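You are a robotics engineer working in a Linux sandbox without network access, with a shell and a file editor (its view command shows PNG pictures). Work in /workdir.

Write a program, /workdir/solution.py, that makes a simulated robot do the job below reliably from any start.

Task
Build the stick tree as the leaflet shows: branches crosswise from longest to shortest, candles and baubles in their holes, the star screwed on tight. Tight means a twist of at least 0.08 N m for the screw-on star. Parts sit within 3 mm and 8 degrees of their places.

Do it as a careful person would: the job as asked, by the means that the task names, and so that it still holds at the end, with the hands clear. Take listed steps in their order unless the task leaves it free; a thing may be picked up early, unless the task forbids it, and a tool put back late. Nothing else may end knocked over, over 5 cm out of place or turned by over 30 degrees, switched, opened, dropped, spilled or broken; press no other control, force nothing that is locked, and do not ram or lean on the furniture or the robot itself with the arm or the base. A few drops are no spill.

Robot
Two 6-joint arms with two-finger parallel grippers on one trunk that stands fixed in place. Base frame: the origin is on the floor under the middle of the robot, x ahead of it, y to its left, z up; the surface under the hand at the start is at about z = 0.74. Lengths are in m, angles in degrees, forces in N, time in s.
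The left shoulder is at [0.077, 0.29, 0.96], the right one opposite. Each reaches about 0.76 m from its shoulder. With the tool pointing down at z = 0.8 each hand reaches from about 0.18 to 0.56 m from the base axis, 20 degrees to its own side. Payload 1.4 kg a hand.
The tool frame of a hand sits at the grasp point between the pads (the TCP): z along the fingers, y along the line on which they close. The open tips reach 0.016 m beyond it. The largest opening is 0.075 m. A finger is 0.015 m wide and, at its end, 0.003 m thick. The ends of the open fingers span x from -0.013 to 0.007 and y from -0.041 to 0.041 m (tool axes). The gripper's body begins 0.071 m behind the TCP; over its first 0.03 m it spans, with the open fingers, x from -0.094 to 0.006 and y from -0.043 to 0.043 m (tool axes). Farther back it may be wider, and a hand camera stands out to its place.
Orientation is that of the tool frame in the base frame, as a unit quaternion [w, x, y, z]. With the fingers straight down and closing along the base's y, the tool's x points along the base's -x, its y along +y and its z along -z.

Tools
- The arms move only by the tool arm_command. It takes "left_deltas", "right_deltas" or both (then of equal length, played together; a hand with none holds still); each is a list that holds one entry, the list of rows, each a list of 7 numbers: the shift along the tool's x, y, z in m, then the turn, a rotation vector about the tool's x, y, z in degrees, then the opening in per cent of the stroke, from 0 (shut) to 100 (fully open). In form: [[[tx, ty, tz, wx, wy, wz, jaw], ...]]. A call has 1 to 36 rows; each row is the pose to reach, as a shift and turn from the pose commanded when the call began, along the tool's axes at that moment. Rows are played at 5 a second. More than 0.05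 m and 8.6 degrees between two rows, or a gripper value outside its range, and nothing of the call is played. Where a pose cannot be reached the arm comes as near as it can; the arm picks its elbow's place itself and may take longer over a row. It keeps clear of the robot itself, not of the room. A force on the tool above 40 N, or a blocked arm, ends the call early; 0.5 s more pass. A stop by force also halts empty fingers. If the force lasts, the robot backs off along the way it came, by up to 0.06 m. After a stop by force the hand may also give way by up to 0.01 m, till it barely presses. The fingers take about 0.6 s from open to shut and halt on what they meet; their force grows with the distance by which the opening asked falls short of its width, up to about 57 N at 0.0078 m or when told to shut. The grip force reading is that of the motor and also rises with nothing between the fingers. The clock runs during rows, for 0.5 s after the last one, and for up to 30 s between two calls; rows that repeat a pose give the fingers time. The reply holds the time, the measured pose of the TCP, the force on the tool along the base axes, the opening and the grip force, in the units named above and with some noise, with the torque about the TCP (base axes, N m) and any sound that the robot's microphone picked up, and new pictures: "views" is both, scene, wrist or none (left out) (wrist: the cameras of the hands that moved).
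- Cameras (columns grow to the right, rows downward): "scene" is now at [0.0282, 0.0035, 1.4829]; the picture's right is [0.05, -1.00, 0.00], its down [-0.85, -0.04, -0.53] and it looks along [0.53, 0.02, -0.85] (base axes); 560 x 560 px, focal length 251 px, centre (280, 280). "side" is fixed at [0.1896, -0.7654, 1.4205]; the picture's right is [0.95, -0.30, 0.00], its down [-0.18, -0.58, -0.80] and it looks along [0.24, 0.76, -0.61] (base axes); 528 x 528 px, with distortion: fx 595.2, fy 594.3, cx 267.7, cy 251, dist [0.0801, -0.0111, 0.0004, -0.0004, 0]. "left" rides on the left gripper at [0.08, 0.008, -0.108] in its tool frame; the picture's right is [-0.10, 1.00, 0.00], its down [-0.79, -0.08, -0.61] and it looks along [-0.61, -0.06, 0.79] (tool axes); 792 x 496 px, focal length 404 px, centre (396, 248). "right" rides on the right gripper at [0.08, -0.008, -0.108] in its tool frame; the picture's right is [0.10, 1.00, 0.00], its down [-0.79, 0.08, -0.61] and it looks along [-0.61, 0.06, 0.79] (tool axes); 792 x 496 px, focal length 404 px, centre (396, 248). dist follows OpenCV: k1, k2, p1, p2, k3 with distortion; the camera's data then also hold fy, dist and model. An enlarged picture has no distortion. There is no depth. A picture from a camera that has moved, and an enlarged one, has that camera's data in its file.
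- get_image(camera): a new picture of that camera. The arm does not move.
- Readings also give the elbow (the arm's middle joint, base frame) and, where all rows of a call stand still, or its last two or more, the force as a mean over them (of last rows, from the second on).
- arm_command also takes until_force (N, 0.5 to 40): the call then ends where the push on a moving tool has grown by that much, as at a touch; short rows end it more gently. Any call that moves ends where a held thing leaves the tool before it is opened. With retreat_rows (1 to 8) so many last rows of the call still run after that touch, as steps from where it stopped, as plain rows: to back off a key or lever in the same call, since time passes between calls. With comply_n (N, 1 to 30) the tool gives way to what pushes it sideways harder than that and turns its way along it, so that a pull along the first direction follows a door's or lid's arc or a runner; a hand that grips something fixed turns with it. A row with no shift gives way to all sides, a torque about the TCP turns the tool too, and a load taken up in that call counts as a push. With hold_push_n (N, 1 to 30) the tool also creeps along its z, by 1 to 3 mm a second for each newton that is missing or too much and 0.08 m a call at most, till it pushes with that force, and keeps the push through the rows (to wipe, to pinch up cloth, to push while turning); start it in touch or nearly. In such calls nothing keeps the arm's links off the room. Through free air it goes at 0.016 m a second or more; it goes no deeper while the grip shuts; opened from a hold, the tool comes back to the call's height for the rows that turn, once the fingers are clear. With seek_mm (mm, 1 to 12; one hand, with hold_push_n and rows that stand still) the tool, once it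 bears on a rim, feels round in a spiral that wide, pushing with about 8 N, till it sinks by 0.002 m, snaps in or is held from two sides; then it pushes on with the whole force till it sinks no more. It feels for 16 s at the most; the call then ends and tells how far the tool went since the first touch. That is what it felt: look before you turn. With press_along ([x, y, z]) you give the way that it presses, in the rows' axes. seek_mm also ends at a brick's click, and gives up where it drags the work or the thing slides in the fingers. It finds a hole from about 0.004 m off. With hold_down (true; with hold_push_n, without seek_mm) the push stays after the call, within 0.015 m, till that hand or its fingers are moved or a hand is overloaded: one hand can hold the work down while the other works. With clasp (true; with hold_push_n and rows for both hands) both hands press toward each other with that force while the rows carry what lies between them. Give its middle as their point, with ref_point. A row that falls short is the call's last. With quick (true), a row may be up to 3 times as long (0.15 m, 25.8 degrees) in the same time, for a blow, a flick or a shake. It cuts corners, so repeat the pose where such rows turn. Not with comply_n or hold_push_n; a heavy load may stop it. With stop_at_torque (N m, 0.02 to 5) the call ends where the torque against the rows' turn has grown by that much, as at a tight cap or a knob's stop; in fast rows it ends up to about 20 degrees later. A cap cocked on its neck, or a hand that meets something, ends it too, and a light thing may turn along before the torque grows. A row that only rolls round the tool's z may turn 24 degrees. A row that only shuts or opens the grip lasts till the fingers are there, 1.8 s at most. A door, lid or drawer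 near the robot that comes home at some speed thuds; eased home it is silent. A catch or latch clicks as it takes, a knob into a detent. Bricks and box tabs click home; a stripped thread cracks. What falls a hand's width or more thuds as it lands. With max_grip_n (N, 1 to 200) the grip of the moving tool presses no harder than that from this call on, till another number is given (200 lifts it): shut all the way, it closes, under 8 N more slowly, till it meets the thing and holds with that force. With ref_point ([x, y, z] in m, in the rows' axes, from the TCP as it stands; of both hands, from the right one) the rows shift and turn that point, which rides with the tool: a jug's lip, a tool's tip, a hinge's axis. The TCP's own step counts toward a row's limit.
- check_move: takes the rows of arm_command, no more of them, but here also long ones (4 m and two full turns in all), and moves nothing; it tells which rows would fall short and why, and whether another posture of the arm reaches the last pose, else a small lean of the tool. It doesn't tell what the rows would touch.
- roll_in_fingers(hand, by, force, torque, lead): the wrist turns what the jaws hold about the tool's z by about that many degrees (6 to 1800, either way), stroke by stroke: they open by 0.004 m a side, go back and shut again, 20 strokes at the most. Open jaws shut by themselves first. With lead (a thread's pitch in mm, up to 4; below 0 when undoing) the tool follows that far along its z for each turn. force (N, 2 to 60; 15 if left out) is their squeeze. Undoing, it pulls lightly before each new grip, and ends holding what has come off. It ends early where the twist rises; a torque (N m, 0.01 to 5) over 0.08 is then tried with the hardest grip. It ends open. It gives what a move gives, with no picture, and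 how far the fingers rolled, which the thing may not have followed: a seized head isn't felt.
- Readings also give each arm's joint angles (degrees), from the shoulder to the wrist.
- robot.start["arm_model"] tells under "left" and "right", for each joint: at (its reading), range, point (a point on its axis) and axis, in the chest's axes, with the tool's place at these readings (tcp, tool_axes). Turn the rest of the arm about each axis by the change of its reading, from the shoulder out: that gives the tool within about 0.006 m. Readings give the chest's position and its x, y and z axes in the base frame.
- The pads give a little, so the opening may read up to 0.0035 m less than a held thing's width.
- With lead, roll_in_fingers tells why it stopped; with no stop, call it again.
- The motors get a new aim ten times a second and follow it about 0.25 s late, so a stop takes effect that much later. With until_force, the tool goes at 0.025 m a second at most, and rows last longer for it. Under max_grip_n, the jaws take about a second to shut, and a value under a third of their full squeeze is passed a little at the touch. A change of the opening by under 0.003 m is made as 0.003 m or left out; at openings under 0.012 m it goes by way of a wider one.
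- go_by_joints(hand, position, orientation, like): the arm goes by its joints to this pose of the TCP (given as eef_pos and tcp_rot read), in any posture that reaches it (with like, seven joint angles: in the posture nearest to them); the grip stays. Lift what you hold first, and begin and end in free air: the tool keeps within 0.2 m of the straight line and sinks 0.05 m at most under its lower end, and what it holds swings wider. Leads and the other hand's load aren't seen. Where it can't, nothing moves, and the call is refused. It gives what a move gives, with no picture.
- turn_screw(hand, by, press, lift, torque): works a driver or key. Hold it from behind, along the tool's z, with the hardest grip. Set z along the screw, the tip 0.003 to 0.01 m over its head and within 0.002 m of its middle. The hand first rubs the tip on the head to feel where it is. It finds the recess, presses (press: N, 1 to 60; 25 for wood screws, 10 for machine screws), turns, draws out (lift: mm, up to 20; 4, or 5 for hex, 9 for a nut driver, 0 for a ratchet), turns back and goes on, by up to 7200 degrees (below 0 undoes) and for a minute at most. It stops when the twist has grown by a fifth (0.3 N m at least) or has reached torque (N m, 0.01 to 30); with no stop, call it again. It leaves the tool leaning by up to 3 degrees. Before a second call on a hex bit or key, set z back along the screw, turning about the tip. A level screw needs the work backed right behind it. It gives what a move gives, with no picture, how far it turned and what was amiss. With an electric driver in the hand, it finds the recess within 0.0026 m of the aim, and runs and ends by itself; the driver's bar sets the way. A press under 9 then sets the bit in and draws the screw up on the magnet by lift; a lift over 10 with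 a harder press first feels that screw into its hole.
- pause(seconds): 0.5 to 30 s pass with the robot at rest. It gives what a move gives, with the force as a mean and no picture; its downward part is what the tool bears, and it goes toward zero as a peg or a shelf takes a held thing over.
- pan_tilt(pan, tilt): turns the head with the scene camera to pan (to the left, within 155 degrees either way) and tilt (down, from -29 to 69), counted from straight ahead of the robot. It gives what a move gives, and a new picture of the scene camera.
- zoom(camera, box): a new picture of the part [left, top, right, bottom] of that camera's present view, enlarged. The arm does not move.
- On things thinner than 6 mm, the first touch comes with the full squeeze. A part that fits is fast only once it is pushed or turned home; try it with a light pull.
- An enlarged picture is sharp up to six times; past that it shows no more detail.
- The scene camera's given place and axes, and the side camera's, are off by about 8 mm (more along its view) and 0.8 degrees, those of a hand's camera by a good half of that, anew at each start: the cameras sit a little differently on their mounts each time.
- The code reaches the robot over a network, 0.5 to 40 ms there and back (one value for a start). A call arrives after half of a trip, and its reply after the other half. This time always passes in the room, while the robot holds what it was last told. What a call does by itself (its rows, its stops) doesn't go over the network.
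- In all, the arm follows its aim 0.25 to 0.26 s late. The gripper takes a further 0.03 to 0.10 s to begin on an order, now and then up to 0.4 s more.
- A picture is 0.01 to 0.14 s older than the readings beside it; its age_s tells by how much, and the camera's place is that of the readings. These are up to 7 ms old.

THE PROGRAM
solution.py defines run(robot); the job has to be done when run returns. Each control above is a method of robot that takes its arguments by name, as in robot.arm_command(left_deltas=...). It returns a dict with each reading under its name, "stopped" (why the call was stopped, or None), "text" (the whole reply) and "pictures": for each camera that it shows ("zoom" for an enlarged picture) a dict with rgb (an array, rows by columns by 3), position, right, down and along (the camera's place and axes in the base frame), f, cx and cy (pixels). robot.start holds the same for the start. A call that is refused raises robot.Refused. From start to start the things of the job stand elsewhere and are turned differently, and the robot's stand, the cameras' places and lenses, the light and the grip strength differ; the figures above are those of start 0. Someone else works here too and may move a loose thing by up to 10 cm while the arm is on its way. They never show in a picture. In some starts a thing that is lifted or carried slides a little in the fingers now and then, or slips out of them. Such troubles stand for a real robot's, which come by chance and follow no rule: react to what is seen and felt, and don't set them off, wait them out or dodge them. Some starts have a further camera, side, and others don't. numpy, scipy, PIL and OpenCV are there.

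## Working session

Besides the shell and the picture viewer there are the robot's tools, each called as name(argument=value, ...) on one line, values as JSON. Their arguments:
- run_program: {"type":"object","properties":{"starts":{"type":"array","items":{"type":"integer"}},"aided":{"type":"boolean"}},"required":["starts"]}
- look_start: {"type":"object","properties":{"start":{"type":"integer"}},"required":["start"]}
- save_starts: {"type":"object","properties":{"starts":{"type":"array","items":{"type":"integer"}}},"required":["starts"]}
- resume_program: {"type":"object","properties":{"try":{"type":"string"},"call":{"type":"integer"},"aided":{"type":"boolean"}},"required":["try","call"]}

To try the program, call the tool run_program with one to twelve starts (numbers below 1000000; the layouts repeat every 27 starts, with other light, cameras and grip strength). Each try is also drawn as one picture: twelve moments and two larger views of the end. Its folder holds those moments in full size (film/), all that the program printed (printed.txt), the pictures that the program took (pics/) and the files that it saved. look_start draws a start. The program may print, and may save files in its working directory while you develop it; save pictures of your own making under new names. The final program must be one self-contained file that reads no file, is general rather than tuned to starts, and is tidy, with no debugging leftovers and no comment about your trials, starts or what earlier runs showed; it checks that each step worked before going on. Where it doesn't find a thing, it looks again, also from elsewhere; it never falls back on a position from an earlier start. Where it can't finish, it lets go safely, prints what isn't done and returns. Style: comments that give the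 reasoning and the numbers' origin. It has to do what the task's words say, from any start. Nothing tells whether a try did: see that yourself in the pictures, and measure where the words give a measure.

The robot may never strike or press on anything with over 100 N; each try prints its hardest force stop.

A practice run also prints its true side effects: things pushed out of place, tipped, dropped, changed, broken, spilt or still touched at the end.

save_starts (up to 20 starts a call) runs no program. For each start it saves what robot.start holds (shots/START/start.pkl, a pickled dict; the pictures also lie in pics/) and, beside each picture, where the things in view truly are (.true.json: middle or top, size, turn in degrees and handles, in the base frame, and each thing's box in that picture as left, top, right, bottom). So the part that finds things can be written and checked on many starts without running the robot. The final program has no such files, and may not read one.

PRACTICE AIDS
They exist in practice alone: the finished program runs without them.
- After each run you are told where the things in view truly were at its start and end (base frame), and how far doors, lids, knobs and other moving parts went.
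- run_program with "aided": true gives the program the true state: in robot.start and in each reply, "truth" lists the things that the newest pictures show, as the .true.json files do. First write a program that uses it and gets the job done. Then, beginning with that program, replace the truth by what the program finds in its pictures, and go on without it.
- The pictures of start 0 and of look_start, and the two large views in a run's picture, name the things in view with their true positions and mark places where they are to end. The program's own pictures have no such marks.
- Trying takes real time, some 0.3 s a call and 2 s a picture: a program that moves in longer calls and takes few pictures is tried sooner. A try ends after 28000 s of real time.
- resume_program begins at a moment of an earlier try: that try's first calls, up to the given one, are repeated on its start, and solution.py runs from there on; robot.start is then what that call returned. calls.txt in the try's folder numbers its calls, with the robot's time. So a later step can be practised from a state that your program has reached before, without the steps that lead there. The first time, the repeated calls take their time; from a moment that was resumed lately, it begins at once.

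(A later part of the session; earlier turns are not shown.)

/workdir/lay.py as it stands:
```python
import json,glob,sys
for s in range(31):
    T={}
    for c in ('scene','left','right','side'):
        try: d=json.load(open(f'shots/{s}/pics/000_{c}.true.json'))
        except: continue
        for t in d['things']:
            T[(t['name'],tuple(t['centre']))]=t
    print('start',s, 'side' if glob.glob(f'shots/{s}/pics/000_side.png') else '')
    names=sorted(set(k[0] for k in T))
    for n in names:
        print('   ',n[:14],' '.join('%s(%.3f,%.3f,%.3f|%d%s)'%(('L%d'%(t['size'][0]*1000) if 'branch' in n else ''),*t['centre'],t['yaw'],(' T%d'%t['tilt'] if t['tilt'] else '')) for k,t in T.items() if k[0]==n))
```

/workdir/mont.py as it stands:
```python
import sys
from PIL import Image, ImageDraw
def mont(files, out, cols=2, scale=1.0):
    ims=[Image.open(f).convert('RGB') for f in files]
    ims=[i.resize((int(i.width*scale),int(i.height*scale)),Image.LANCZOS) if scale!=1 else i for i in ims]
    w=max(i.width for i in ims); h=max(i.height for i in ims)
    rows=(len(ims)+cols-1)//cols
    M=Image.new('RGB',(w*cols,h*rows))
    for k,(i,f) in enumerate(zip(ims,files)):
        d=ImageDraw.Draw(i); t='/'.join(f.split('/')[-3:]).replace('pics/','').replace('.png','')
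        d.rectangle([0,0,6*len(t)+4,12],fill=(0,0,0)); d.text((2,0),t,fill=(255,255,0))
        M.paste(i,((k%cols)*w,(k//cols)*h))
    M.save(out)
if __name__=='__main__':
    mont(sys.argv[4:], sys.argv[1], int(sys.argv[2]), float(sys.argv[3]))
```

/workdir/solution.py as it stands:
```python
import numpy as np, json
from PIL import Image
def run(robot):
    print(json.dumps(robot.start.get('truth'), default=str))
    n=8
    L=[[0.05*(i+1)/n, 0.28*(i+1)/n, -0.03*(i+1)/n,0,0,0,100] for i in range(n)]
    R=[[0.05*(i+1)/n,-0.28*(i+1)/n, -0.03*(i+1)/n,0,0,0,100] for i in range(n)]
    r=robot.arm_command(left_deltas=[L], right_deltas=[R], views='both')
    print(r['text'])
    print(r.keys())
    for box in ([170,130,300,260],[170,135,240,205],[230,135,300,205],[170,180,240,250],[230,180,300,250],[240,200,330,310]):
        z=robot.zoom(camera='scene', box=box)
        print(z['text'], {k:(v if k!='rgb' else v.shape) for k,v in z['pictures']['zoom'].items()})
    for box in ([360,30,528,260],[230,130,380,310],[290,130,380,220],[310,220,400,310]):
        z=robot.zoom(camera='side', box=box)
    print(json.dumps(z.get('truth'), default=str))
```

View /workdir/tmp/a.png

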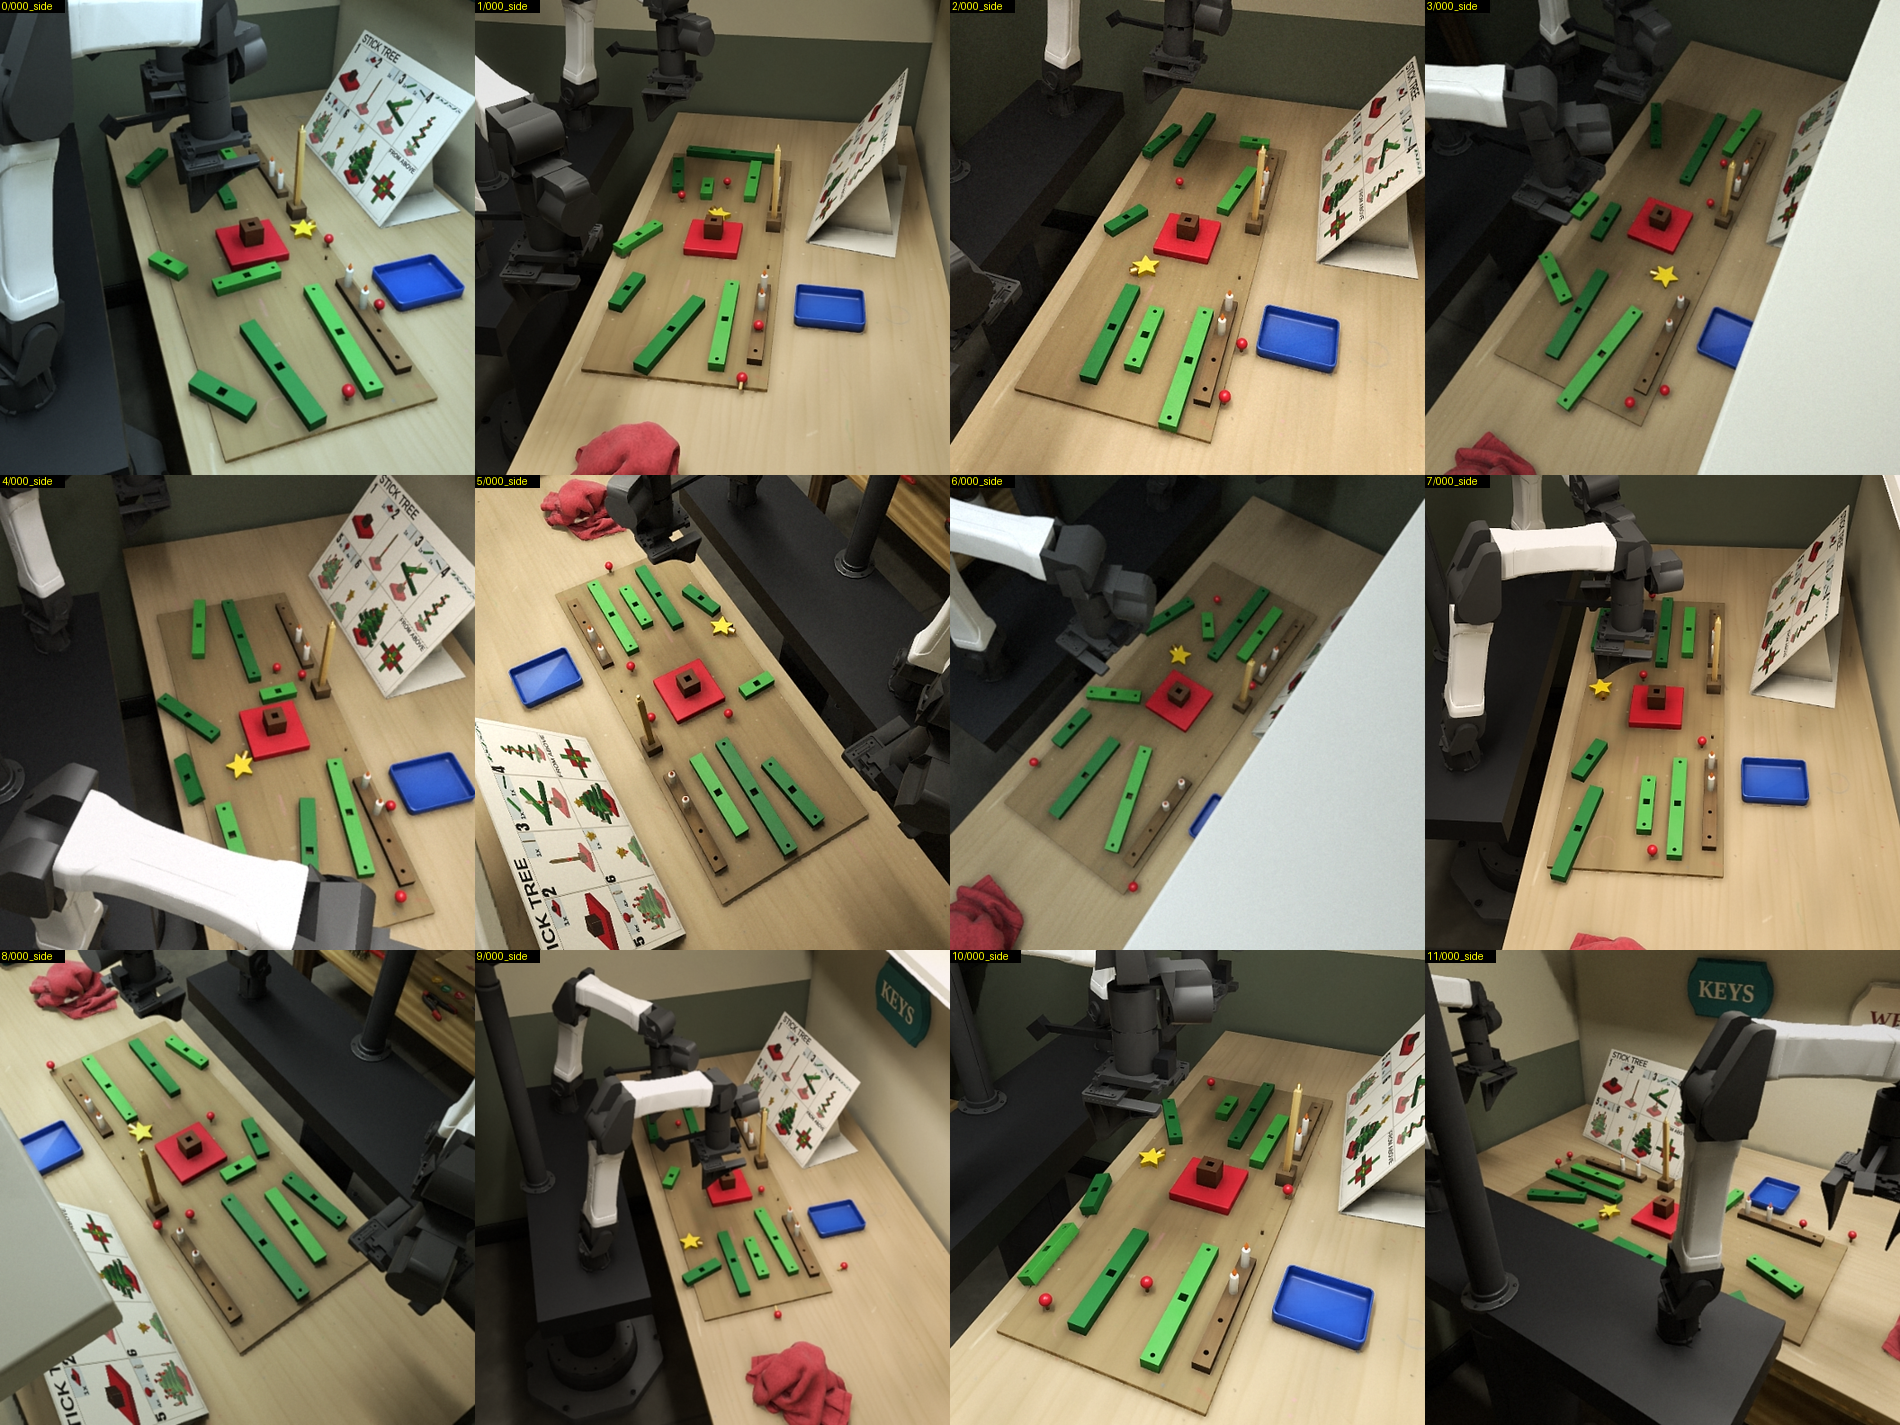

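View /workdir/tmp/c.png

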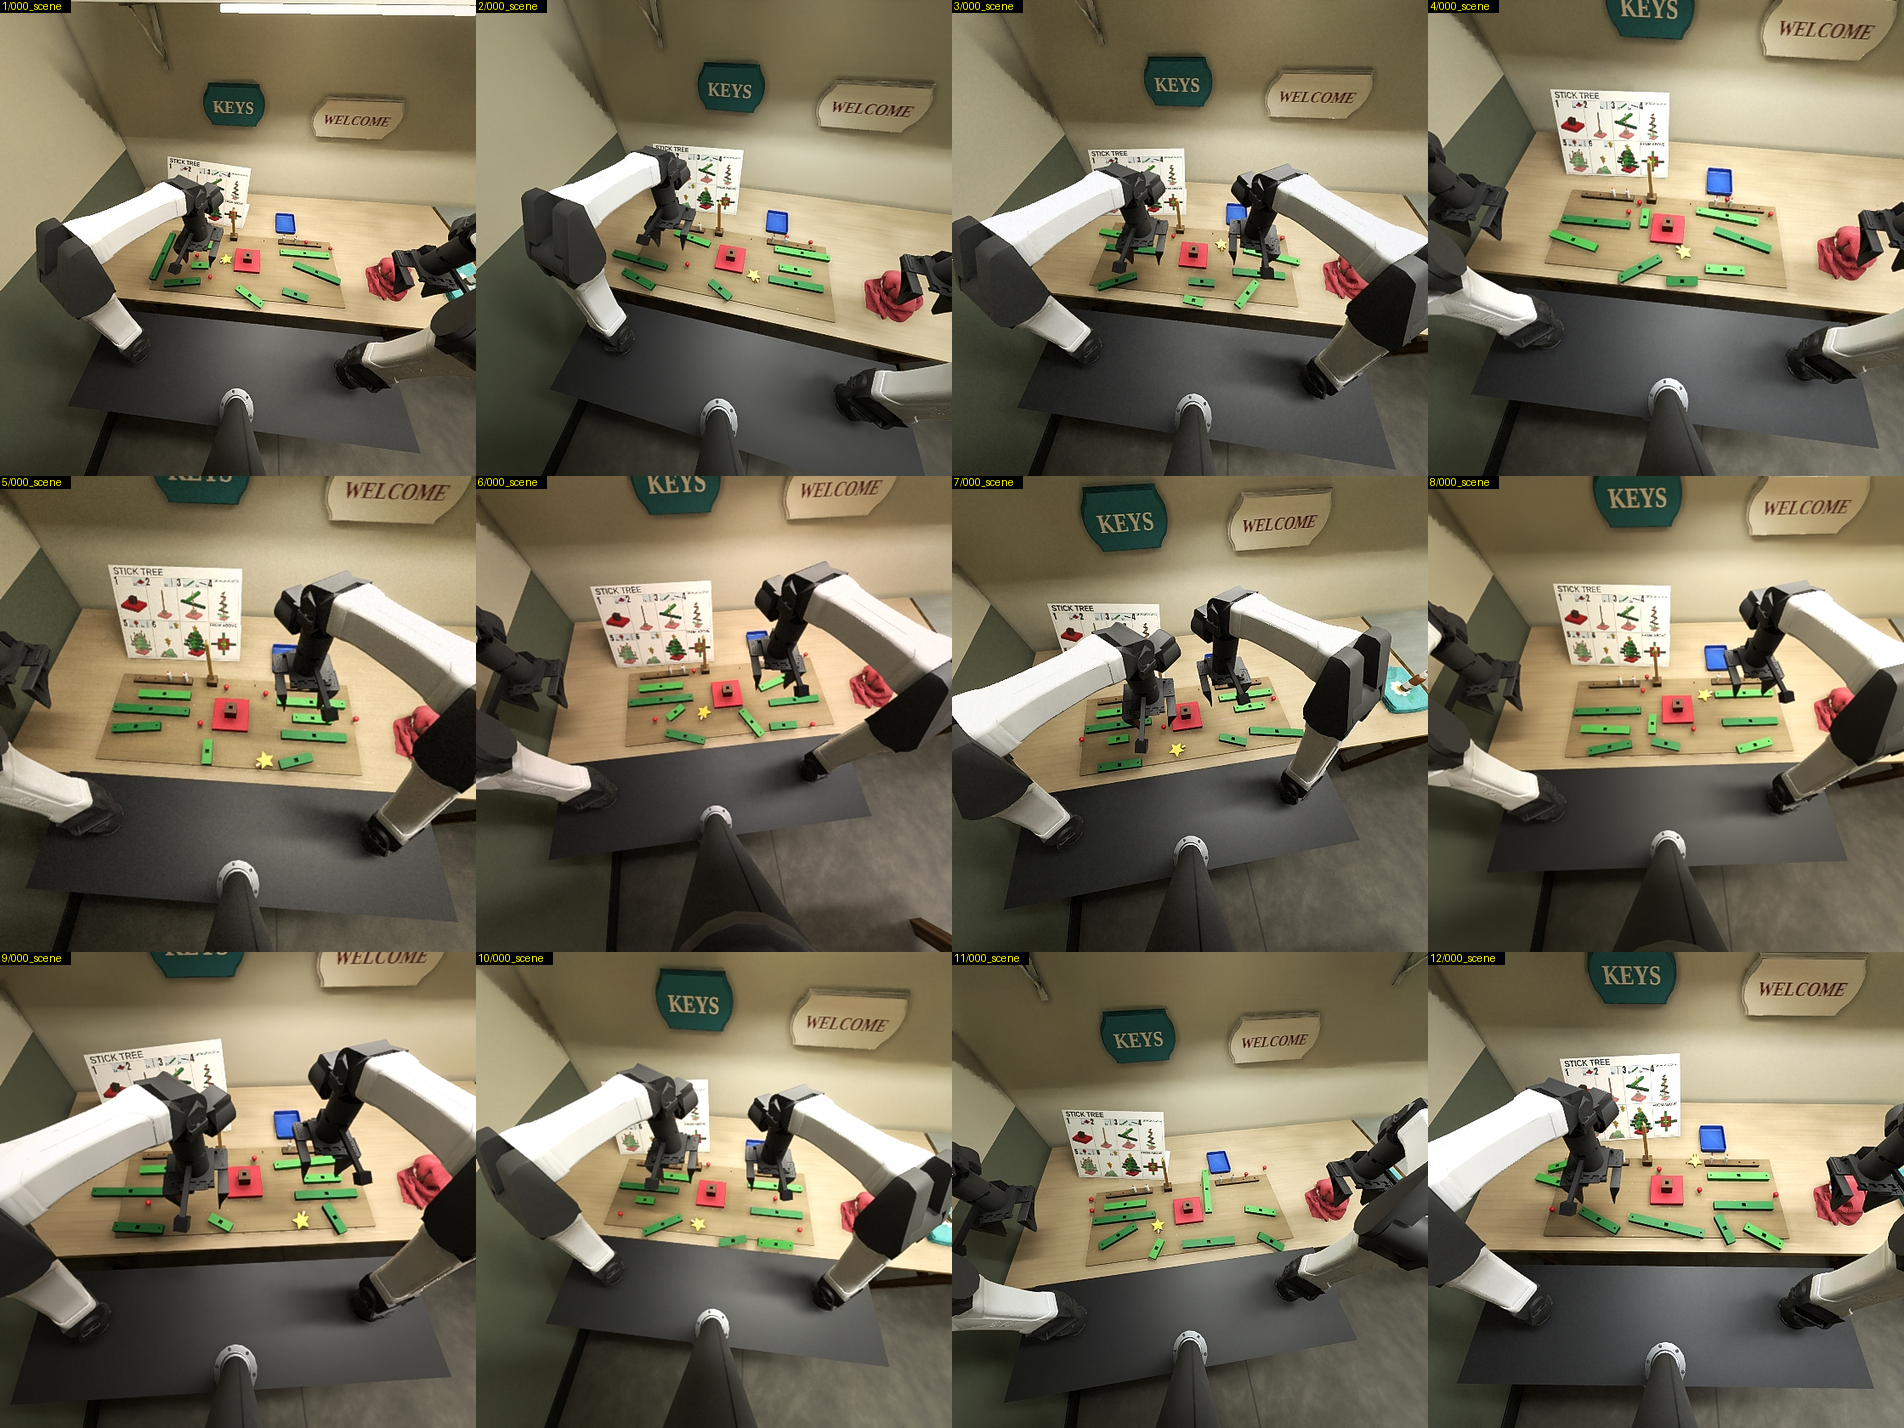

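```bash
cd /workdir; cat > kin0.py <<'EOF'
import numpy as np, pickle
from scipy.spatial.transform import Rotation as Ro
np.set_printoptions(precision=4, suppress=True, linewidth=160)
def rot(ax,a): return Ro.from_rotvec(np.array(ax)/np.linalg.norm(ax)*a).as_matrix()
def zero(m,q):
    idx=[0,1,3,4,5,6]
    P=[np.array(m['point'][i]) for i in idx]; A=[np.array(m['axis'][i]) for i in idx]; at=[m['at'][i] for i in idx]
    R=np.eye(3); t=np.zeros(3); out=[]
    for p,a,a0,qq in zip(P,A,at,q):
        out.append((R@p+t,R@a))
        Rj=rot(a,np.radians(qq-a0)); t=R@(p-Rj@p)+t; R=R@Rj
    return out,R@np.array(m['tcp'])+t,R@np.array(m['tool_axes']).T
for s in (0,1,4,9):
  d=pickle.load(open(f'shots/{s}/start.pkl','rb'))
  for h in ('left','right'):
    o,p,R=zero(d['arm_model'][h],[0,0,90,90,90,0])
    print(s,h,' '.join(str(x[0]) for x in o),p, R.ravel())
    if s==0: print([x[1] for x in o])
for s in range(31):
  d=pickle.load(open(f'shots/{s}/start.pkl','rb'))
  P=d['pictures']
  out=[]
  for h in ('left','right'):
    q=d[h+'_tcp_rot']; R=Ro.from_quat(q[1:]+q[:1]).as_matrix()
    c=P[h]; out.append((R.T@(c['position']-d[h+'_eef_pos']), R.T@c['along'], c['f'], c['rgb'].shape[:2]))
  print(s,d['left_eef_pos'],d['right_eef_pos'],d['head pan, tilt'],P['scene']['position'],P['scene']['f'],P['scene']['rgb'].shape[:2], out[0][0],out[0][1],out[0][2],out[1][0],out[1][2],d['chest position'][2])
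EOF
python3 kin0.py
```

```text
0 left [ 0.06    0.3    -0.0409] [0.08   0.2999 0.    ] [0.08  0.3   0.264] [0.325  0.2999 0.324 ] [0.3645 0.3001 0.25  ] [0.325  0.3    0.2147] [0.281  0.3    0.0837] [-1.      0.0001  0.      0.0001  1.     -0.     -0.     -0.     -1.    ]
[array([ 0.,  0., -1.]), array([0., 1., 0.]), array([0., 1., 0.]), array([0., 1., 0.]), array([ 1., -0., -0.]), array([-0.,  0.,  1.])]
0 right [ 0.06   -0.3    -0.0409] [ 0.08   -0.2999 -0.    ] [ 0.08   -0.3     0.2641] [ 0.325 -0.3    0.324] [ 0.3645 -0.2999  0.25  ] [ 0.325  -0.3     0.2147] [ 0.281  -0.2999  0.0837] [-1.     -0.     -0.     -0.      1.      0.0001  0.     -0.     -1.    ]
[array([0., 0., 1.]), array([0., 1., 0.]), array([ 0.,  1., -0.]), array([ 0.,  1., -0.]), array([-1.,  0.,  0.]), array([-0.    ,  0.0001, -1.    ])]
1 left [ 0.06    0.3    -0.0409] [0.08 0.3  0.  ] [0.0801 0.3    0.264 ] [0.325  0.3    0.3239] [0.3645 0.3    0.25  ] [0.3251 0.3    0.2146] [0.281  0.3    0.0837] [-1.     -0.     -0.0001  0.      1.      0.0001  0.0001  0.     -1.    ]
1 right [ 0.06   -0.3    -0.0409] [ 0.08 -0.3   0.  ] [ 0.08  -0.3    0.264] [ 0.325 -0.3    0.324] [ 0.3645 -0.3     0.25  ] [ 0.3251 -0.3     0.2147] [ 0.281  -0.3     0.0837] [-1.     -0.0001  0.     -0.0001  1.      0.     -0.0001 -0.     -1.    ]
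4 left [ 0.06    0.3    -0.0409] [0.08 0.3  0.  ] [0.08   0.2999 0.264 ] [0.325 0.3   0.324] [0.3645 0.3    0.25  ] [0.325  0.3    0.2147] [0.281  0.3    0.0838] [-1.      0.0002  0.      0.0001  1.0001  0.0001  0.      0.0001 -1.    ]
4 right [ 0.06   -0.3    -0.0409] [ 0.08 -0.3   0.  ] [ 0.08  -0.3    0.264] [ 0.325  -0.2999  0.324 ] [ 0.3645 -0.3     0.25  ] [ 0.325  -0.3     0.2147] [ 0.281  -0.3     0.0837] [-1.     -0.0001 -0.0001 -0.0001  1.      0.0001 -0.      0.     -1.    ]
9 left [ 0.06    0.3    -0.0409] [0.08   0.2999 0.    ] [0.08  0.3   0.264] [0.325 0.3   0.324] [0.3645 0.3    0.2499] [0.325  0.3    0.2147] [0.281  0.3    0.0837] [-1.      0.0001 -0.0002 -0.      1.     -0.0001  0.0001 -0.0001 -1.    ]
9 right [ 0.06   -0.3    -0.0409] [ 0.08 -0.3   0.  ] [ 0.0801 -0.3     0.264 ] [ 0.325 -0.3    0.324] [ 0.3645 -0.3     0.25  ] [ 0.325  -0.3     0.2147] [ 0.281  -0.3     0.0838] [-1.     -0.0001 -0.0001 -0.0001  1.     -0.      0.     -0.0001 -1.    ]
0 [0.3035, 0.1373, 0.991] [0.3104, -0.1209, 0.9899] [2.7, 58.2] [0.0282 0.0035 1.4829] 251.0 (560, 560) [ 0.0801  0.0077 -0.1073] [-0.6084 -0.0601  0.7913] 404.4 [ 0.0801 -0.0091 -0.1078] 404.4 0.96
1 [0.2976, 0.1538, 0.9894] [0.259, -0.4686, 0.9884] [5.6, 53.3] [0.0337 0.0078 1.4893] 218.9 (560, 560) [ 0.08    0.0077 -0.1074] [-0.6084 -0.0611  0.7912] 404.4 [ 0.0798 -0.0092 -0.1076] 404.4 0.9601
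2 [0.3264, 0.2231, 0.9913] [0.2813, -0.4363, 0.9872] [12.9, 54.3] [0.031  0.0176 1.4881] 229.7 (560, 560) [ 0.0799  0.0076 -0.1073] [-0.608  -0.0579  0.7918] 404.4 [ 0.0796 -0.0086 -0.1078] 404.4 0.9598
3 [0.2885, 0.1696, 0.9899] [0.3111, -0.118, 0.9907] [5.7, 55.7] [0.031  0.0077 1.4861] 230.8 (560, 560) [ 0.08    0.0076 -0.1073] [-0.6091 -0.058   0.791 ] 404.4 [ 0.08   -0.0091 -0.1081] 404.4 0.9602
4 [0.2517, 0.4748, 0.9883] [0.2711, -0.4495, 0.9879] [6.4, 61.7] [0.0232 0.0078 1.4783] 274.5 (560, 560) [ 0.08    0.0079 -0.1071] [-0.6073 -0.0606  0.7921] 404.4 [ 0.0798 -0.009  -0.1079] 404.4 0.96
5 [0.2554, 0.4615, 1.0291] [0.3121, -0.1175, 0.9905] [3.0, 62.5] [0.0225 0.0035 1.4774] 289.8 (560, 560) [ 0.0802  0.0077 -0.1073] [-0.608  -0.0584  0.7918] 404.4 [ 0.0801 -0.0093 -0.1077] 404.4 0.9599
6 [0.2924, 0.4117, 0.9889] [0.2755, -0.1879, 1.016] [-6.5, 66.8] [ 0.0161 -0.0071  1.4725] 238.9 (560, 560) [ 0.0801  0.0079 -0.107 ] [-0.6109 -0.0608  0.7894] 404.4 [ 0.0801 -0.0093 -0.1077] 404.4 0.9599
7 [0.2663, 0.0616, 0.9895] [0.3066, -0.1428, 0.993] [-8.6, 61.1] [ 0.0237 -0.0105  1.4791] 238.0 (560, 560) [ 0.0804  0.0077 -0.1072] [-0.6098 -0.0593  0.7903] 404.4 [ 0.0801 -0.009  -0.1077] 404.4 0.96
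8 [0.2915, 0.4233, 0.989] [0.3212, -0.2306, 0.9897] [-1.1, 63.7] [ 0.0208 -0.0013  1.476 ] 257.8 (560, 560) [ 0.0801  0.0077 -0.1073] [-0.6088 -0.0598  0.7911] 404.4 [ 0.0795 -0.0088 -0.1081] 404.4 0.9601
9 [0.2665, 0.062, 0.9909] [0.331, -0.213, 0.9898] [-3.1, 61.7] [ 0.0236 -0.0038  1.4784] 288.6 (560, 560) [ 0.0799  0.0078 -0.1074] [-0.6091 -0.0614  0.7907] 404.4 [ 0.0801 -0.0089 -0.1078] 404.4 0.9598
10 [0.3, 0.1404, 1.0196] [0.3129, -0.1144, 0.9898] [6.0, 61.5] [0.0236 0.0074 1.4787] 231.0 (560, 560) [ 0.08    0.008  -0.1071] [-0.6096 -0.0617  0.7904] 404.4 [ 0.08   -0.0092 -0.108 ] 404.4 0.9601
11 [0.2874, 0.4268, 0.9893] [0.2352, -0.493, 1.0166] [-7.4, 56.6] [ 0.0295 -0.0097  1.4849] 225.8 (560, 560) [ 0.08    0.008  -0.1073] [-0.6105 -0.0603  0.7897] 404.4 [ 0.0801 -0.0087 -0.1079] 404.4 0.96
12 [0.289, 0.164, 0.9896] [0.2736, -0.4419, 0.9865] [0.3, 59.9] [0.0261 0.0004 1.4806] 277.5 (560, 560) [ 0.0802  0.0078 -0.1071] [-0.61   -0.0586  0.7903] 404.4 [ 0.08   -0.0093 -0.1079] 404.4 0.9601
13 [0.2611, 0.0832, 0.9904] [0.2485, -0.4803, 0.9882] [3.3, 60.3] [0.0253 0.0041 1.4801] 258.0 (560, 560) [ 0.0802  0.0081 -0.1072] [-0.6098 -0.059   0.7903] 404.4 [ 0.0799 -0.0092 -0.1076] 404.4 0.9602
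14 [0.2578, 0.4571, 1.0291] [0.2574, -0.0885, 0.9895] [2.9, 54.5] [0.0326 0.004  1.4878] 258.7 (560, 560) [ 0.0801  0.0081 -0.1073] [-0.6096 -0.0598  0.7904] 404.4 [ 0.0798 -0.0092 -0.1077] 404.4 0.96
15 [0.2561, 0.0928, 1.0288] [0.3022, -0.1484, 0.9933] [6.6, 57.6] [0.0285 0.0087 1.4835] 249.0 (560, 560) [ 0.0804  0.0075 -0.107 ] [-0.6091 -0.0582  0.7909] 404.4 [ 0.0797 -0.0093 -0.1082] 404.4 0.9601
16 [0.3088, 0.1201, 0.9919] [0.2754, -0.4504, 0.9882] [5.4, 60.3] [0.0251 0.0066 1.4801] 280.8 (560, 560) [ 0.0801  0.0077 -0.1071] [-0.6093 -0.0592  0.7907] 404.4 [ 0.0802 -0.0091 -0.1078] 404.4 0.96
17 [0.2585, 0.09, 0.9904] [0.2838, -0.1733, 1.0116] [-6.0, 59.4] [ 0.0263 -0.0076  1.4813] 258.0 (560, 560) [ 0.0801  0.0076 -0.1073] [-0.6082 -0.0587  0.7916] 404.4 [ 0.0799 -0.0091 -0.1078] 404.4 0.96
18 [0.2796, 0.4408, 1.0233] [0.2459, -0.481, 0.9882] [0.6, 52.3] [0.0352 0.0008 1.4908] 214.7 (560, 560) [ 0.0806  0.0079 -0.1073] [-0.6104 -0.0603  0.7897] 404.4 [ 0.0796 -0.0088 -0.1079] 404.4 0.96
19 [0.261, 0.4626, 0.9869] [0.2623, -0.4597, 0.9874] [3.4, 62.0] [0.0231 0.0041 1.4781] 219.9 (560, 560) [ 0.0801  0.0077 -0.107 ] [-0.6087 -0.059   0.7911] 404.4 [ 0.0796 -0.009  -0.1081] 404.4 0.96
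20 [0.3244, 0.2255, 0.9899] [0.3141, -0.1085, 0.9906] [3.9, 61.6] [0.0235 0.0048 1.4784] 242.6 (560, 560) [ 0.08    0.0074 -0.1074] [-0.6096 -0.0578  0.7906] 404.4 [ 0.0797 -0.0091 -0.1077] 404.4 0.96
21 [0.2625, 0.0795, 0.9901] [0.2718, -0.194, 1.0219] [-11.4, 60.8] [ 0.0235 -0.014   1.4794] 231.0 (560, 560) [ 0.0804  0.0079 -0.1073] [-0.6081 -0.0604  0.7916] 404.4 [ 0.0802 -0.0089 -0.1078] 404.4 0.9601
22 [0.2528, 0.4775, 0.986] [0.2528, -0.1032, 1.0257] [12.1, 59.2] [0.0253 0.0152 1.4815] 223.8 (560, 560) [ 0.0802  0.0076 -0.1069] [-0.611  -0.0589  0.7894] 404.4 [ 0.08   -0.0088 -0.108 ] 404.4 0.96
23 [0.3513, 0.233, 0.9897] [0.2606, -0.0845, 1.0161] [4.9, 63.6] [0.0207 0.0058 1.4761] 279.2 (560, 560) [ 0.08    0.0078 -0.1074] [-0.6078 -0.0593  0.792 ] 404.4 [ 0.0798 -0.0092 -0.1078] 404.4 0.9599
24 [0.3137, 0.242, 1.0306] [0.2639, -0.0583, 0.9907] [7.8, 59.0] [0.0264 0.0098 1.4817] 225.5 (560, 560) [ 0.0804  0.0076 -0.1072] [-0.6094 -0.0583  0.7908] 404.4 [ 0.0802 -0.0094 -0.1076] 404.4 0.96
25 [0.309, 0.1277, 0.9897] [0.2582, -0.4725, 0.9882] [-8.9, 52.3] [ 0.0342 -0.0127  1.4908] 266.1 (560, 560) [ 0.0798  0.0079 -0.1075] [-0.6086 -0.0616  0.7911] 404.4 [ 0.08   -0.009  -0.1076] 404.4 0.9601
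26 [0.2691, 0.0456, 0.9917] [0.3223, -0.2273, 0.9901] [-8.0, 58.6] [ 0.0269 -0.0102  1.4823] 208.7 (560, 560) [ 0.0801  0.0076 -0.1072] [-0.609  -0.0587  0.791 ] 404.4 [ 0.08   -0.0089 -0.1079] 404.4 0.96
27 [0.3004, 0.1415, 0.9902] [0.2824, -0.1762, 0.989] [4.1, 58.2] [0.028  0.0052 1.4828] 287.7 (560, 560) [ 0.0802  0.0078 -0.1073] [-0.6093 -0.0624  0.7905] 404.4 [ 0.0797 -0.0091 -0.1079] 404.4 0.9602
28 [0.2996, 0.1456, 0.9898] [0.2593, -0.4693, 0.9883] [4.3, 60.3] [0.0253 0.0053 1.4801] 249.0 (560, 560) [ 0.0801  0.0078 -0.1073] [-0.6094 -0.0603  0.7907] 404.4 [ 0.0786 -0.009  -0.106 ] 404.4 0.9599
29 [0.2846, 0.1779, 0.9902] [0.2796, -0.4351, 0.9872] [12.4, 52.9] [0.0326 0.0173 1.49  ] 273.7 (560, 560) [ 0.0801  0.0076 -0.107 ] [-0.6103 -0.0593  0.79  ] 404.4 [ 0.0801 -0.009  -0.1079] 404.4 0.9599
30 [0.2584, 0.4717, 0.9873] [0.2693, -0.455, 1.0072] [5.2, 56.6] [0.0299 0.0069 1.485 ] 287.1 (560, 560) [ 0.0802  0.0077 -0.1074] [-0.6104 -0.0603  0.7898] 404.4 [ 0.0798 -0.009  -0.1075] 404.4 0.96
```

```bash
cd /workdir; df -h . | tail -1; mkdir -p src; cat > src/kin.py <<'EOF'
# ---------------------------------------------------------------- poses

UP = np.array([0.0, 0.0, 1.0])
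HANDS = ("left", "right")
SIDE = {"left": 1.0, "right": -1.0}
OTHER = {"left": "right", "right": "left"}


def unit(v):
    v = np.asarray(v, float)
    return v / np.linalg.norm(v)


def rot(vec):
    """Rotation matrix of a rotation vector in radians."""
    return cv2.Rodrigues(np.asarray(vec, float).reshape(3, 1))[0]


def rotvec(R):
    return Rotation.from_matrix(R).as_rotvec()


def rot_z(deg):
    return rot([0, 0, np.radians(deg)])


def pose(R=None, p=(0, 0, 0)):
    T = np.eye(4)
    if R is not None:
        T[:3, :3] = R
    T[:3, 3] = p
    return T


def inv(T):
    return pose(T[:3, :3].T, -T[:3, :3].T @ T[:3, 3])


def apply(T, pts):
    return np.asarray(pts, float) @ T[:3, :3].T + T[:3, 3]


def shifted(T, d):
    return pose(T[:3, :3], T[:3, 3] + np.asarray(d, float))


def turned(T, vec, about):
    """T turned by a rotation vector (base axes, radians) about a point."""
    R = rot(vec)
    return pose(R @ T[:3, :3], about + R @ (T[:3, 3] - about))


def gap(A, B):
    """Distance (m) and angle (degrees) between two poses."""
    return (float(np.linalg.norm(A[:3, 3] - B[:3, 3])),
            float(np.degrees(np.linalg.norm(rotvec(A[:3, :3].T @ B[:3, :3])))))


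def blend(A, B, s):
    return pose(A[:3, :3] @ rot(s * rotvec(A[:3, :3].T @ B[:3, :3])), A[:3, 3] + s * (B[:3, 3] - A[:3, 3]))


def wrap(deg, period=360.0):
    return (deg + period / 2) % period - period / 2


def heading(v):
    return float(np.degrees(np.arctan2(v[1], v[0])))


def tool_axes(azimuth, pitch):
    """Fingers that close level and lean by `pitch` from straight down toward `azimuth`."""
    c, s = np.cos(np.radians(pitch)), np.sin(np.radians(pitch))
    return rot_z(azimuth) @ np.array([[-c, 0, s], [0, 1, 0], [-s, 0, -c]])


# ---------------------------------------------------------------- the arms' geometry
# Link sizes from robot.start["arm_model"]. Joint angles are in radians and, for both arms alike,
# zero with the upper arm upright, the forearm level and the fingers straight down.

SHOULDER_X, SHOULDER_Y, SHOULDER_Z, SHOULDER_OUT = 0.06, 0.30, 0.96, 0.02
UPPER_ARM, FOREARM, WRIST = 0.264, (0.245, 0.060), 0.074
TCP_ASIDE, TCP_AHEAD = 0.044, 0.1663
JOINT_LOW = np.radians([-148, -88, -88, -88, -88, -118])
JOINT_HIGH = np.radians([148, 118, 85, 88, 88, 118])
FOREARM_LENGTH = float(np.hypot(*FOREARM))
FOREARM_RISE = float(np.arctan2(FOREARM[1], FOREARM[0]))


def chain(hand, q):
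    """The tool's pose, and a point on and the direction of each joint's axis."""
    points, axes = np.empty((6, 3)), np.empty((6, 3))
    p, R = np.array([SHOULDER_X, SIDE[hand] * SHOULDER_Y, SHOULDER_Z]), np.eye(3)
    links = (((0, 0, 0), (0, 0, 1)), ((SHOULDER_OUT, 0, 0), (0, 1, 0)), ((0, 0, UPPER_ARM), (0, -1, 0)),
             ((FOREARM[0], 0, FOREARM[1]), (0, 1, 0)), ((0, 0, -WRIST), (1, 0, 0)), ((0, 0, 0), (0, 0, 1)))
    for i, (step, axis) in enumerate(links):
        p = p + R @ step
        points[i], axes[i] = p, R @ axis
        R = R @ rot(np.multiply(axis, q[i]))
    T = pose(R @ np.diag([-1.0, 1.0, -1.0]), p + R @ (-TCP_ASIDE, 0, -TCP_AHEAD))
    return T, points, axes


def forward(hand, q):
    return chain(hand, q)[0]


def inverse(hand, T):
    """Joint angles for a tool pose (elbow up), or None beyond the arm's length."""
    x, z = T[:3, 0], T[:3, 2]
    w = T[:3, 3] - TCP_ASIDE * x - TCP_AHEAD * z - (SHOULDER_X, SIDE[hand] * SHOULDER_Y, SHOULDER_Z)
    q1 = math.atan2(w[1], w[0])
    c, s = math.cos(q1), math.sin(q1)
    z_out, z_side = c * z[0] + s * z[1], -s * z[0] + c * z[1]
    q5 = math.asin(max(-1.0, min(1.0, z_side)))
    lean = math.atan2(-z_out, -z[2])
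    r = math.hypot(w[0], w[1]) - SHOULDER_OUT + WRIST * math.sin(lean)
    h = w[2] + WRIST * math.cos(lean)
    d = math.hypot(r, h)
    if not 0.06 < d < UPPER_ARM + FOREARM_LENGTH:
        return None
    at_shoulder = math.acos((UPPER_ARM ** 2 + d * d - FOREARM_LENGTH ** 2) / (2 * UPPER_ARM * d))
    at_elbow = math.acos((UPPER_ARM ** 2 + FOREARM_LENGTH ** 2 - d * d) / (2 * UPPER_ARM * FOREARM_LENGTH))
    q2 = math.atan2(r, h) - at_shoulder
    q3 = at_elbow - math.pi / 2 - FOREARM_RISE
    ahead = np.array([c * math.cos(lean), s * math.cos(lean), -math.sin(lean)])
    q6 = math.atan2(x @ np.cross(z, ahead), -(x @ ahead))
    return np.array([q1, q2, q3, lean - q2 + q3, q5, q6])


def room_in_joints(q):
    """Degrees left to the nearest joint limit, a straight elbow included; below 0 out of reach."""
    if q is None:
        return -90.0
    straight = math.pi / 2 - FOREARM_RISE - q[2]
    return math.degrees(min((q - JOINT_LOW).min(), (JOINT_HIGH - q).min(), straight))


def jacobian(hand, q):
    """Shift (rows 0-2) and turn (rows 3-5) of the tool in base axes for each joint."""
    T, points, axes = chain(hand, q)
    return np.vstack([np.cross(axes, T[:3, 3] - points).T, axes.T])
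EOF
cat > src/head.py <<'EOF'
import itertools
import math

import cv2
import numpy as np
from scipy import ndimage, optimize
from scipy.spatial.transform import Rotation

EOF
cat > t_kin.py <<'EOF'
exec(open('src/head.py').read()+open('src/kin.py').read())
import pickle
np.set_printoptions(precision=3, suppress=True, linewidth=160)
for s in (0,1,7):
  d=pickle.load(open(f'shots/{s}/start.pkl','rb'))
  for h in HANDS:
    m=d['arm_model'][h]; T=pose(np.array(m['tool_axes']).T,np.array(m['tcp'])+[0,0,0.96])
    q=inverse(h,T); print(np.degrees(q), m['at'], gap(forward(h,q),T))
rng=np.random.default_rng(0)
for i in range(5):
    q=rng.uniform(-1,1,6); print(q-inverse('left',forward('left',q)))
# azimuth range at the tree top
for foot in ((0.35,0.05),(0.4,0.05),(0.45,0.0),(0.5,-0.05),(0.5,0.0)):
  for h in HANDS:
    out=[]
    for pitch in (0,15,30,45,60,75,90):
        ok=[a for a in range(-180,180,5) if room_in_joints(inverse(h,pose(tool_axes(a,pitch),[*foot,0.99])))>3]
        out.append((pitch,(min(ok),max(ok),len(ok)*5) if ok else None))
    print(foot,h,out)
EOF
python3 t_kin.py
```

```text
/dev/vda        252G  1.6G   80G   2% /
[-29.2    12.462   1.794 -11.05   -0.672  28.795] [29.2, 12.46, 0.0, 88.2, 78.96, 89.33, 28.8] (1.720203718340193e-06, 0.00029605087612512076)
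[ 31.467  16.019   6.019 -10.058  -0.136 -30.756] [31.46, 16.01, 0.0, 83.99, 79.94, 90.14, 30.75] (1.6604476093310533e-06, 0.0021973811213582633)
[-27.744   9.722  -1.82  -11.717   0.455  27.132] [27.74, 9.72, 0.0, 91.82, 78.28, 90.45, 27.13] (4.4258735011940186e-06, 0.0024680812829350174)
[-34.482   5.356  -7.208 -12.406  -0.63   33.989] [-34.48, 5.36, 0.0, 97.21, 77.59, 90.63, -33.98] (4.616215604069858e-06, 0.0015507754982883796)
[-43.819  16.243   6.214 -10.107   0.266  43.138] [43.83, 16.24, 0.0, 83.78, 79.9, 90.26, 43.15] (1.5107013548515665e-06, 0.0033475628849308327)
[ 28.777  11.935   1.782 -11.137  -0.671 -28.543] [28.78, 11.93, 0.0, 88.23, 78.86, 90.67, 28.55] (3.2223740407148332e-06, 0.0013767618903279878)
[ 0. -0.  0.  0.  0.  0.]
[-0. -0.  0.  0. -0.  0.]
[ 3.142 -0.863  0.154 -3.065  1.453  3.142]
[ 0. -0.  0. -0. -0. -0.]
[ 0.  0.  0. -0. -0. -0.]
(0.35, 0.05) left [(0, (-160, 80, 245)), (15, (-150, 70, 225)), (30, (-145, 60, 210)), (45, (-135, 55, 195)), (60, (-125, 40, 125)), (75, (-110, 30, 40)), (90, None)]
(0.35, 0.05) right [(0, (-65, 170, 65)), (15, (-40, 140, 185)), (30, (-35, 135, 175)), (45, (-35, 135, 175)), (60, (-35, 135, 125)), (75, (-25, 125, 50)), (90, None)]
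(0.4, 0.05) left [(0, (-155, 80, 175)), (15, (-150, 75, 230)), (30, (-140, 65, 210)), (45, (-130, 60, 195)), (60, (-120, 50, 125)), (75, (-110, 40, 50)), (90, None)]
(0.4, 0.05) right [(0, None), (15, None), (30, (-20, 110, 135)), (45, (-30, 120, 155)), (60, (-30, 120, 110)), (75, (-30, 120, 50)), (90, None)]
(0.45, 0.0) left [(0, None), (15, None), (30, (-100, 25, 130)), (45, (-110, 35, 150)), (60, (-110, 35, 100)), (75, (-110, 35, 40)), (90, None)]
(0.45, 0.0) right [(0, None), (15, None), (30, (-25, 100, 130)), (45, (-35, 110, 150)), (60, (-35, 110, 100)), (75, (-35, 110, 40)), (90, None)]
(0.5, -0.05) left [(0, None), (15, None), (30, None), (45, (-85, 10, 100)), (60, (-100, 20, 110)), (75, (-105, 30, 40)), (90, None)]
(0.5, -0.05) right [(0, None), (15, None), (30, (-25, 85, 115)), (45, (-40, 95, 140)), (60, (-40, 100, 100)), (75, (-45, 100, 45)), (90, None)]
(0.5, 0.0) left [(0, None), (15, None), (30, (-65, -5, 65)), (45, (-95, 25, 125)), (60, (-100, 30, 100)), (75, (-105, 35, 40)), (90, None)]
(0.5, 0.0) right [(0, None), (15, None), (30, (5, 65, 65)), (45, (-25, 95, 125)), (60, (-30, 100, 100)), (75, (-35, 105, 40)), (90, None)]
```

```bash
cd /workdir
cat > src/devlog.py <<'EOF'
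import pickle as _pk
class _Log:
    """Development only: keeps every call and reply."""
    def __init__(s, robot):
        s._r = robot; s.start = robot.start; s.Refused = robot.Refused; s.n = 0
        s.f = open('log.pkl', 'wb'); s._w('start', {}, robot.start)
    def _w(s, name, kw, r):
        r = dict(r); P = {}
        for c, p in (r.get('pictures') or {}).items():
            p = dict(p); p['jpg'] = cv2.imencode('.png', p.pop('rgb'), [cv2.IMWRITE_PNG_COMPRESSION, 1])[1].tobytes(); P[c] = p
        r['pictures'] = P
        _pk.dump((s.n, name, kw, r), s.f); s.f.flush()
    def note(s, tag, **kw):
        _pk.dump((s.n, 'note', dict(kw, tag=tag), {}), s.f); s.f.flush()
    def __getattr__(s, name):
        fn = getattr(s._r, name)
        def call(**kw):
            r = fn(**kw); s.n += 1; s._w(name, kw, r); return r
        return call
EOF
cat > src/x_base.py <<'EOF'
np.set_printoptions(precision=4, suppress=True, linewidth=170)
def read_pose(r, h):
    w, x, y, z = r[h + '_tcp_rot']
    return pose(Rotation.from_quat([x, y, z, w]).as_matrix(), r[h + '_eef_pos'])
def row(A, B, jaw):
    D = inv(A) @ B
    return [*map(float, D[:3, 3]), *map(float, np.degrees(rotvec(D[:3, :3]))), float(jaw)]
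class X:
    def __init__(s, robot):
        s.r = _Log(robot); s.last = robot.start
        s.cmd = {h: read_pose(robot.start, h) for h in HANDS}; s.jaw = {h: 100 for h in HANDS}
    def play(s, h, poses, **kw):
        r = s.r.arm_command(**{h + '_deltas': [[row(s.cmd[h], P, s.jaw[h]) for P in poses]]}, **kw)
        s.cmd[h] = poses[-1]; s.last = r
        if r['stopped']: print('STOP', r['stopped'])
        s.r.note('cmd', hand=h, T=poses[-1])
        return r
    def line(s, h, T, hold=0, step=0.03, **kw):
        d, a = gap(s.cmd[h], T); n = max(1, int(np.ceil(max(d / step, a / 6))))
        return s.play(h, [blend(s.cmd[h], T, (i + 1) / n) for i in range(n)] + [T] * hold, **kw)
    def joints(s, h, T):
        x, y, z, w = Rotation.from_matrix(T[:3, :3]).as_quat()
        r = s.r.go_by_joints(hand=h, position=[float(v) for v in T[:3, 3]], orientation=[float(w), float(x), float(y), float(z)])
        s.cmd[h] = T; s.last = r; s.r.note('cmd', hand=h, T=T); return r
    def show(s, h, tag=''):
        T = read_pose(s.last, h); C = s.cmd[h]
        print(tag, 't %.1f' % s.last['time_s'], 'dp', np.round((T[:3, 3] - C[:3, 3]) * 1000, 1), 'dq', np.round(np.degrees(inverse(h, T) - inverse(h, C)), 2), 'F', s.last[h + '_ft_force'], 'M', s.last[h + '_wrist_torque'])
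EOF
cat > src/x1.py <<'EOF'
def run(robot):
    x = X(robot)
    foot = np.array([0.449, 0.0, 0.749])
    x.line('right', pose(tool_axes(0, 0), [0.26, -0.42, 1.0]))
    h = 'left'
    T0 = pose(tool_axes(-20, 10), [0.41, 0.03, 0.87])
    x.line(h, T0); x.show(h, 'line')
    x.play(h, [T0] * 5); x.show(h, 'hold')
    x.play(h, [T0] * 5); x.show(h, 'hold')
    r = x.joints(h, shifted(T0, [0, 0, 0.05])); x.show(h, 'joints'); print(r['text'])
    r = x.joints(h, T0); x.show(h, 'joints')
    x.play(h, [T0] * 5); x.show(h, 'hold')
    q0 = inverse(h, T0)
    for j in range(6):
        for d in (2, 0, -2, 0):
            q = q0.copy(); q[j] += np.radians(d * (1 if j < 3 else 2))
            x.line(h, forward(h, q), hold=1, views='wrist' if d == 0 else 'none'); x.show(h, 'J%d %d' % (j + 1, d))
    for ax in range(3):
        for k in list(range(1, 7)) + list(range(5, -7, -1)) + list(range(-5, 1)):
            d = np.zeros(3); d[ax] = 0.001 * k
            x.play(h, [shifted(T0, d)]); x.show(h, 'ax%d %d' % (ax, k))
    print(x.r.check_move(left_deltas=[[[0, 0, 0, 0, 0, 0, 100], [-0.5, 0, 0, 0, 0, 0, 100]]])['text'])
EOF
cat > build.py <<'EOF'
import sys
parts=sys.argv[1:]
open('solution.py','w').write('\n\n'.join(open('src/%s.py'%p).read().strip('\n')+'\n' for p in parts))
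import py_compile; py_compile.compile('solution.py',doraise=True)
EOF
python3 build.py head kin devlog x_base x1
```

```text
(no output)
```

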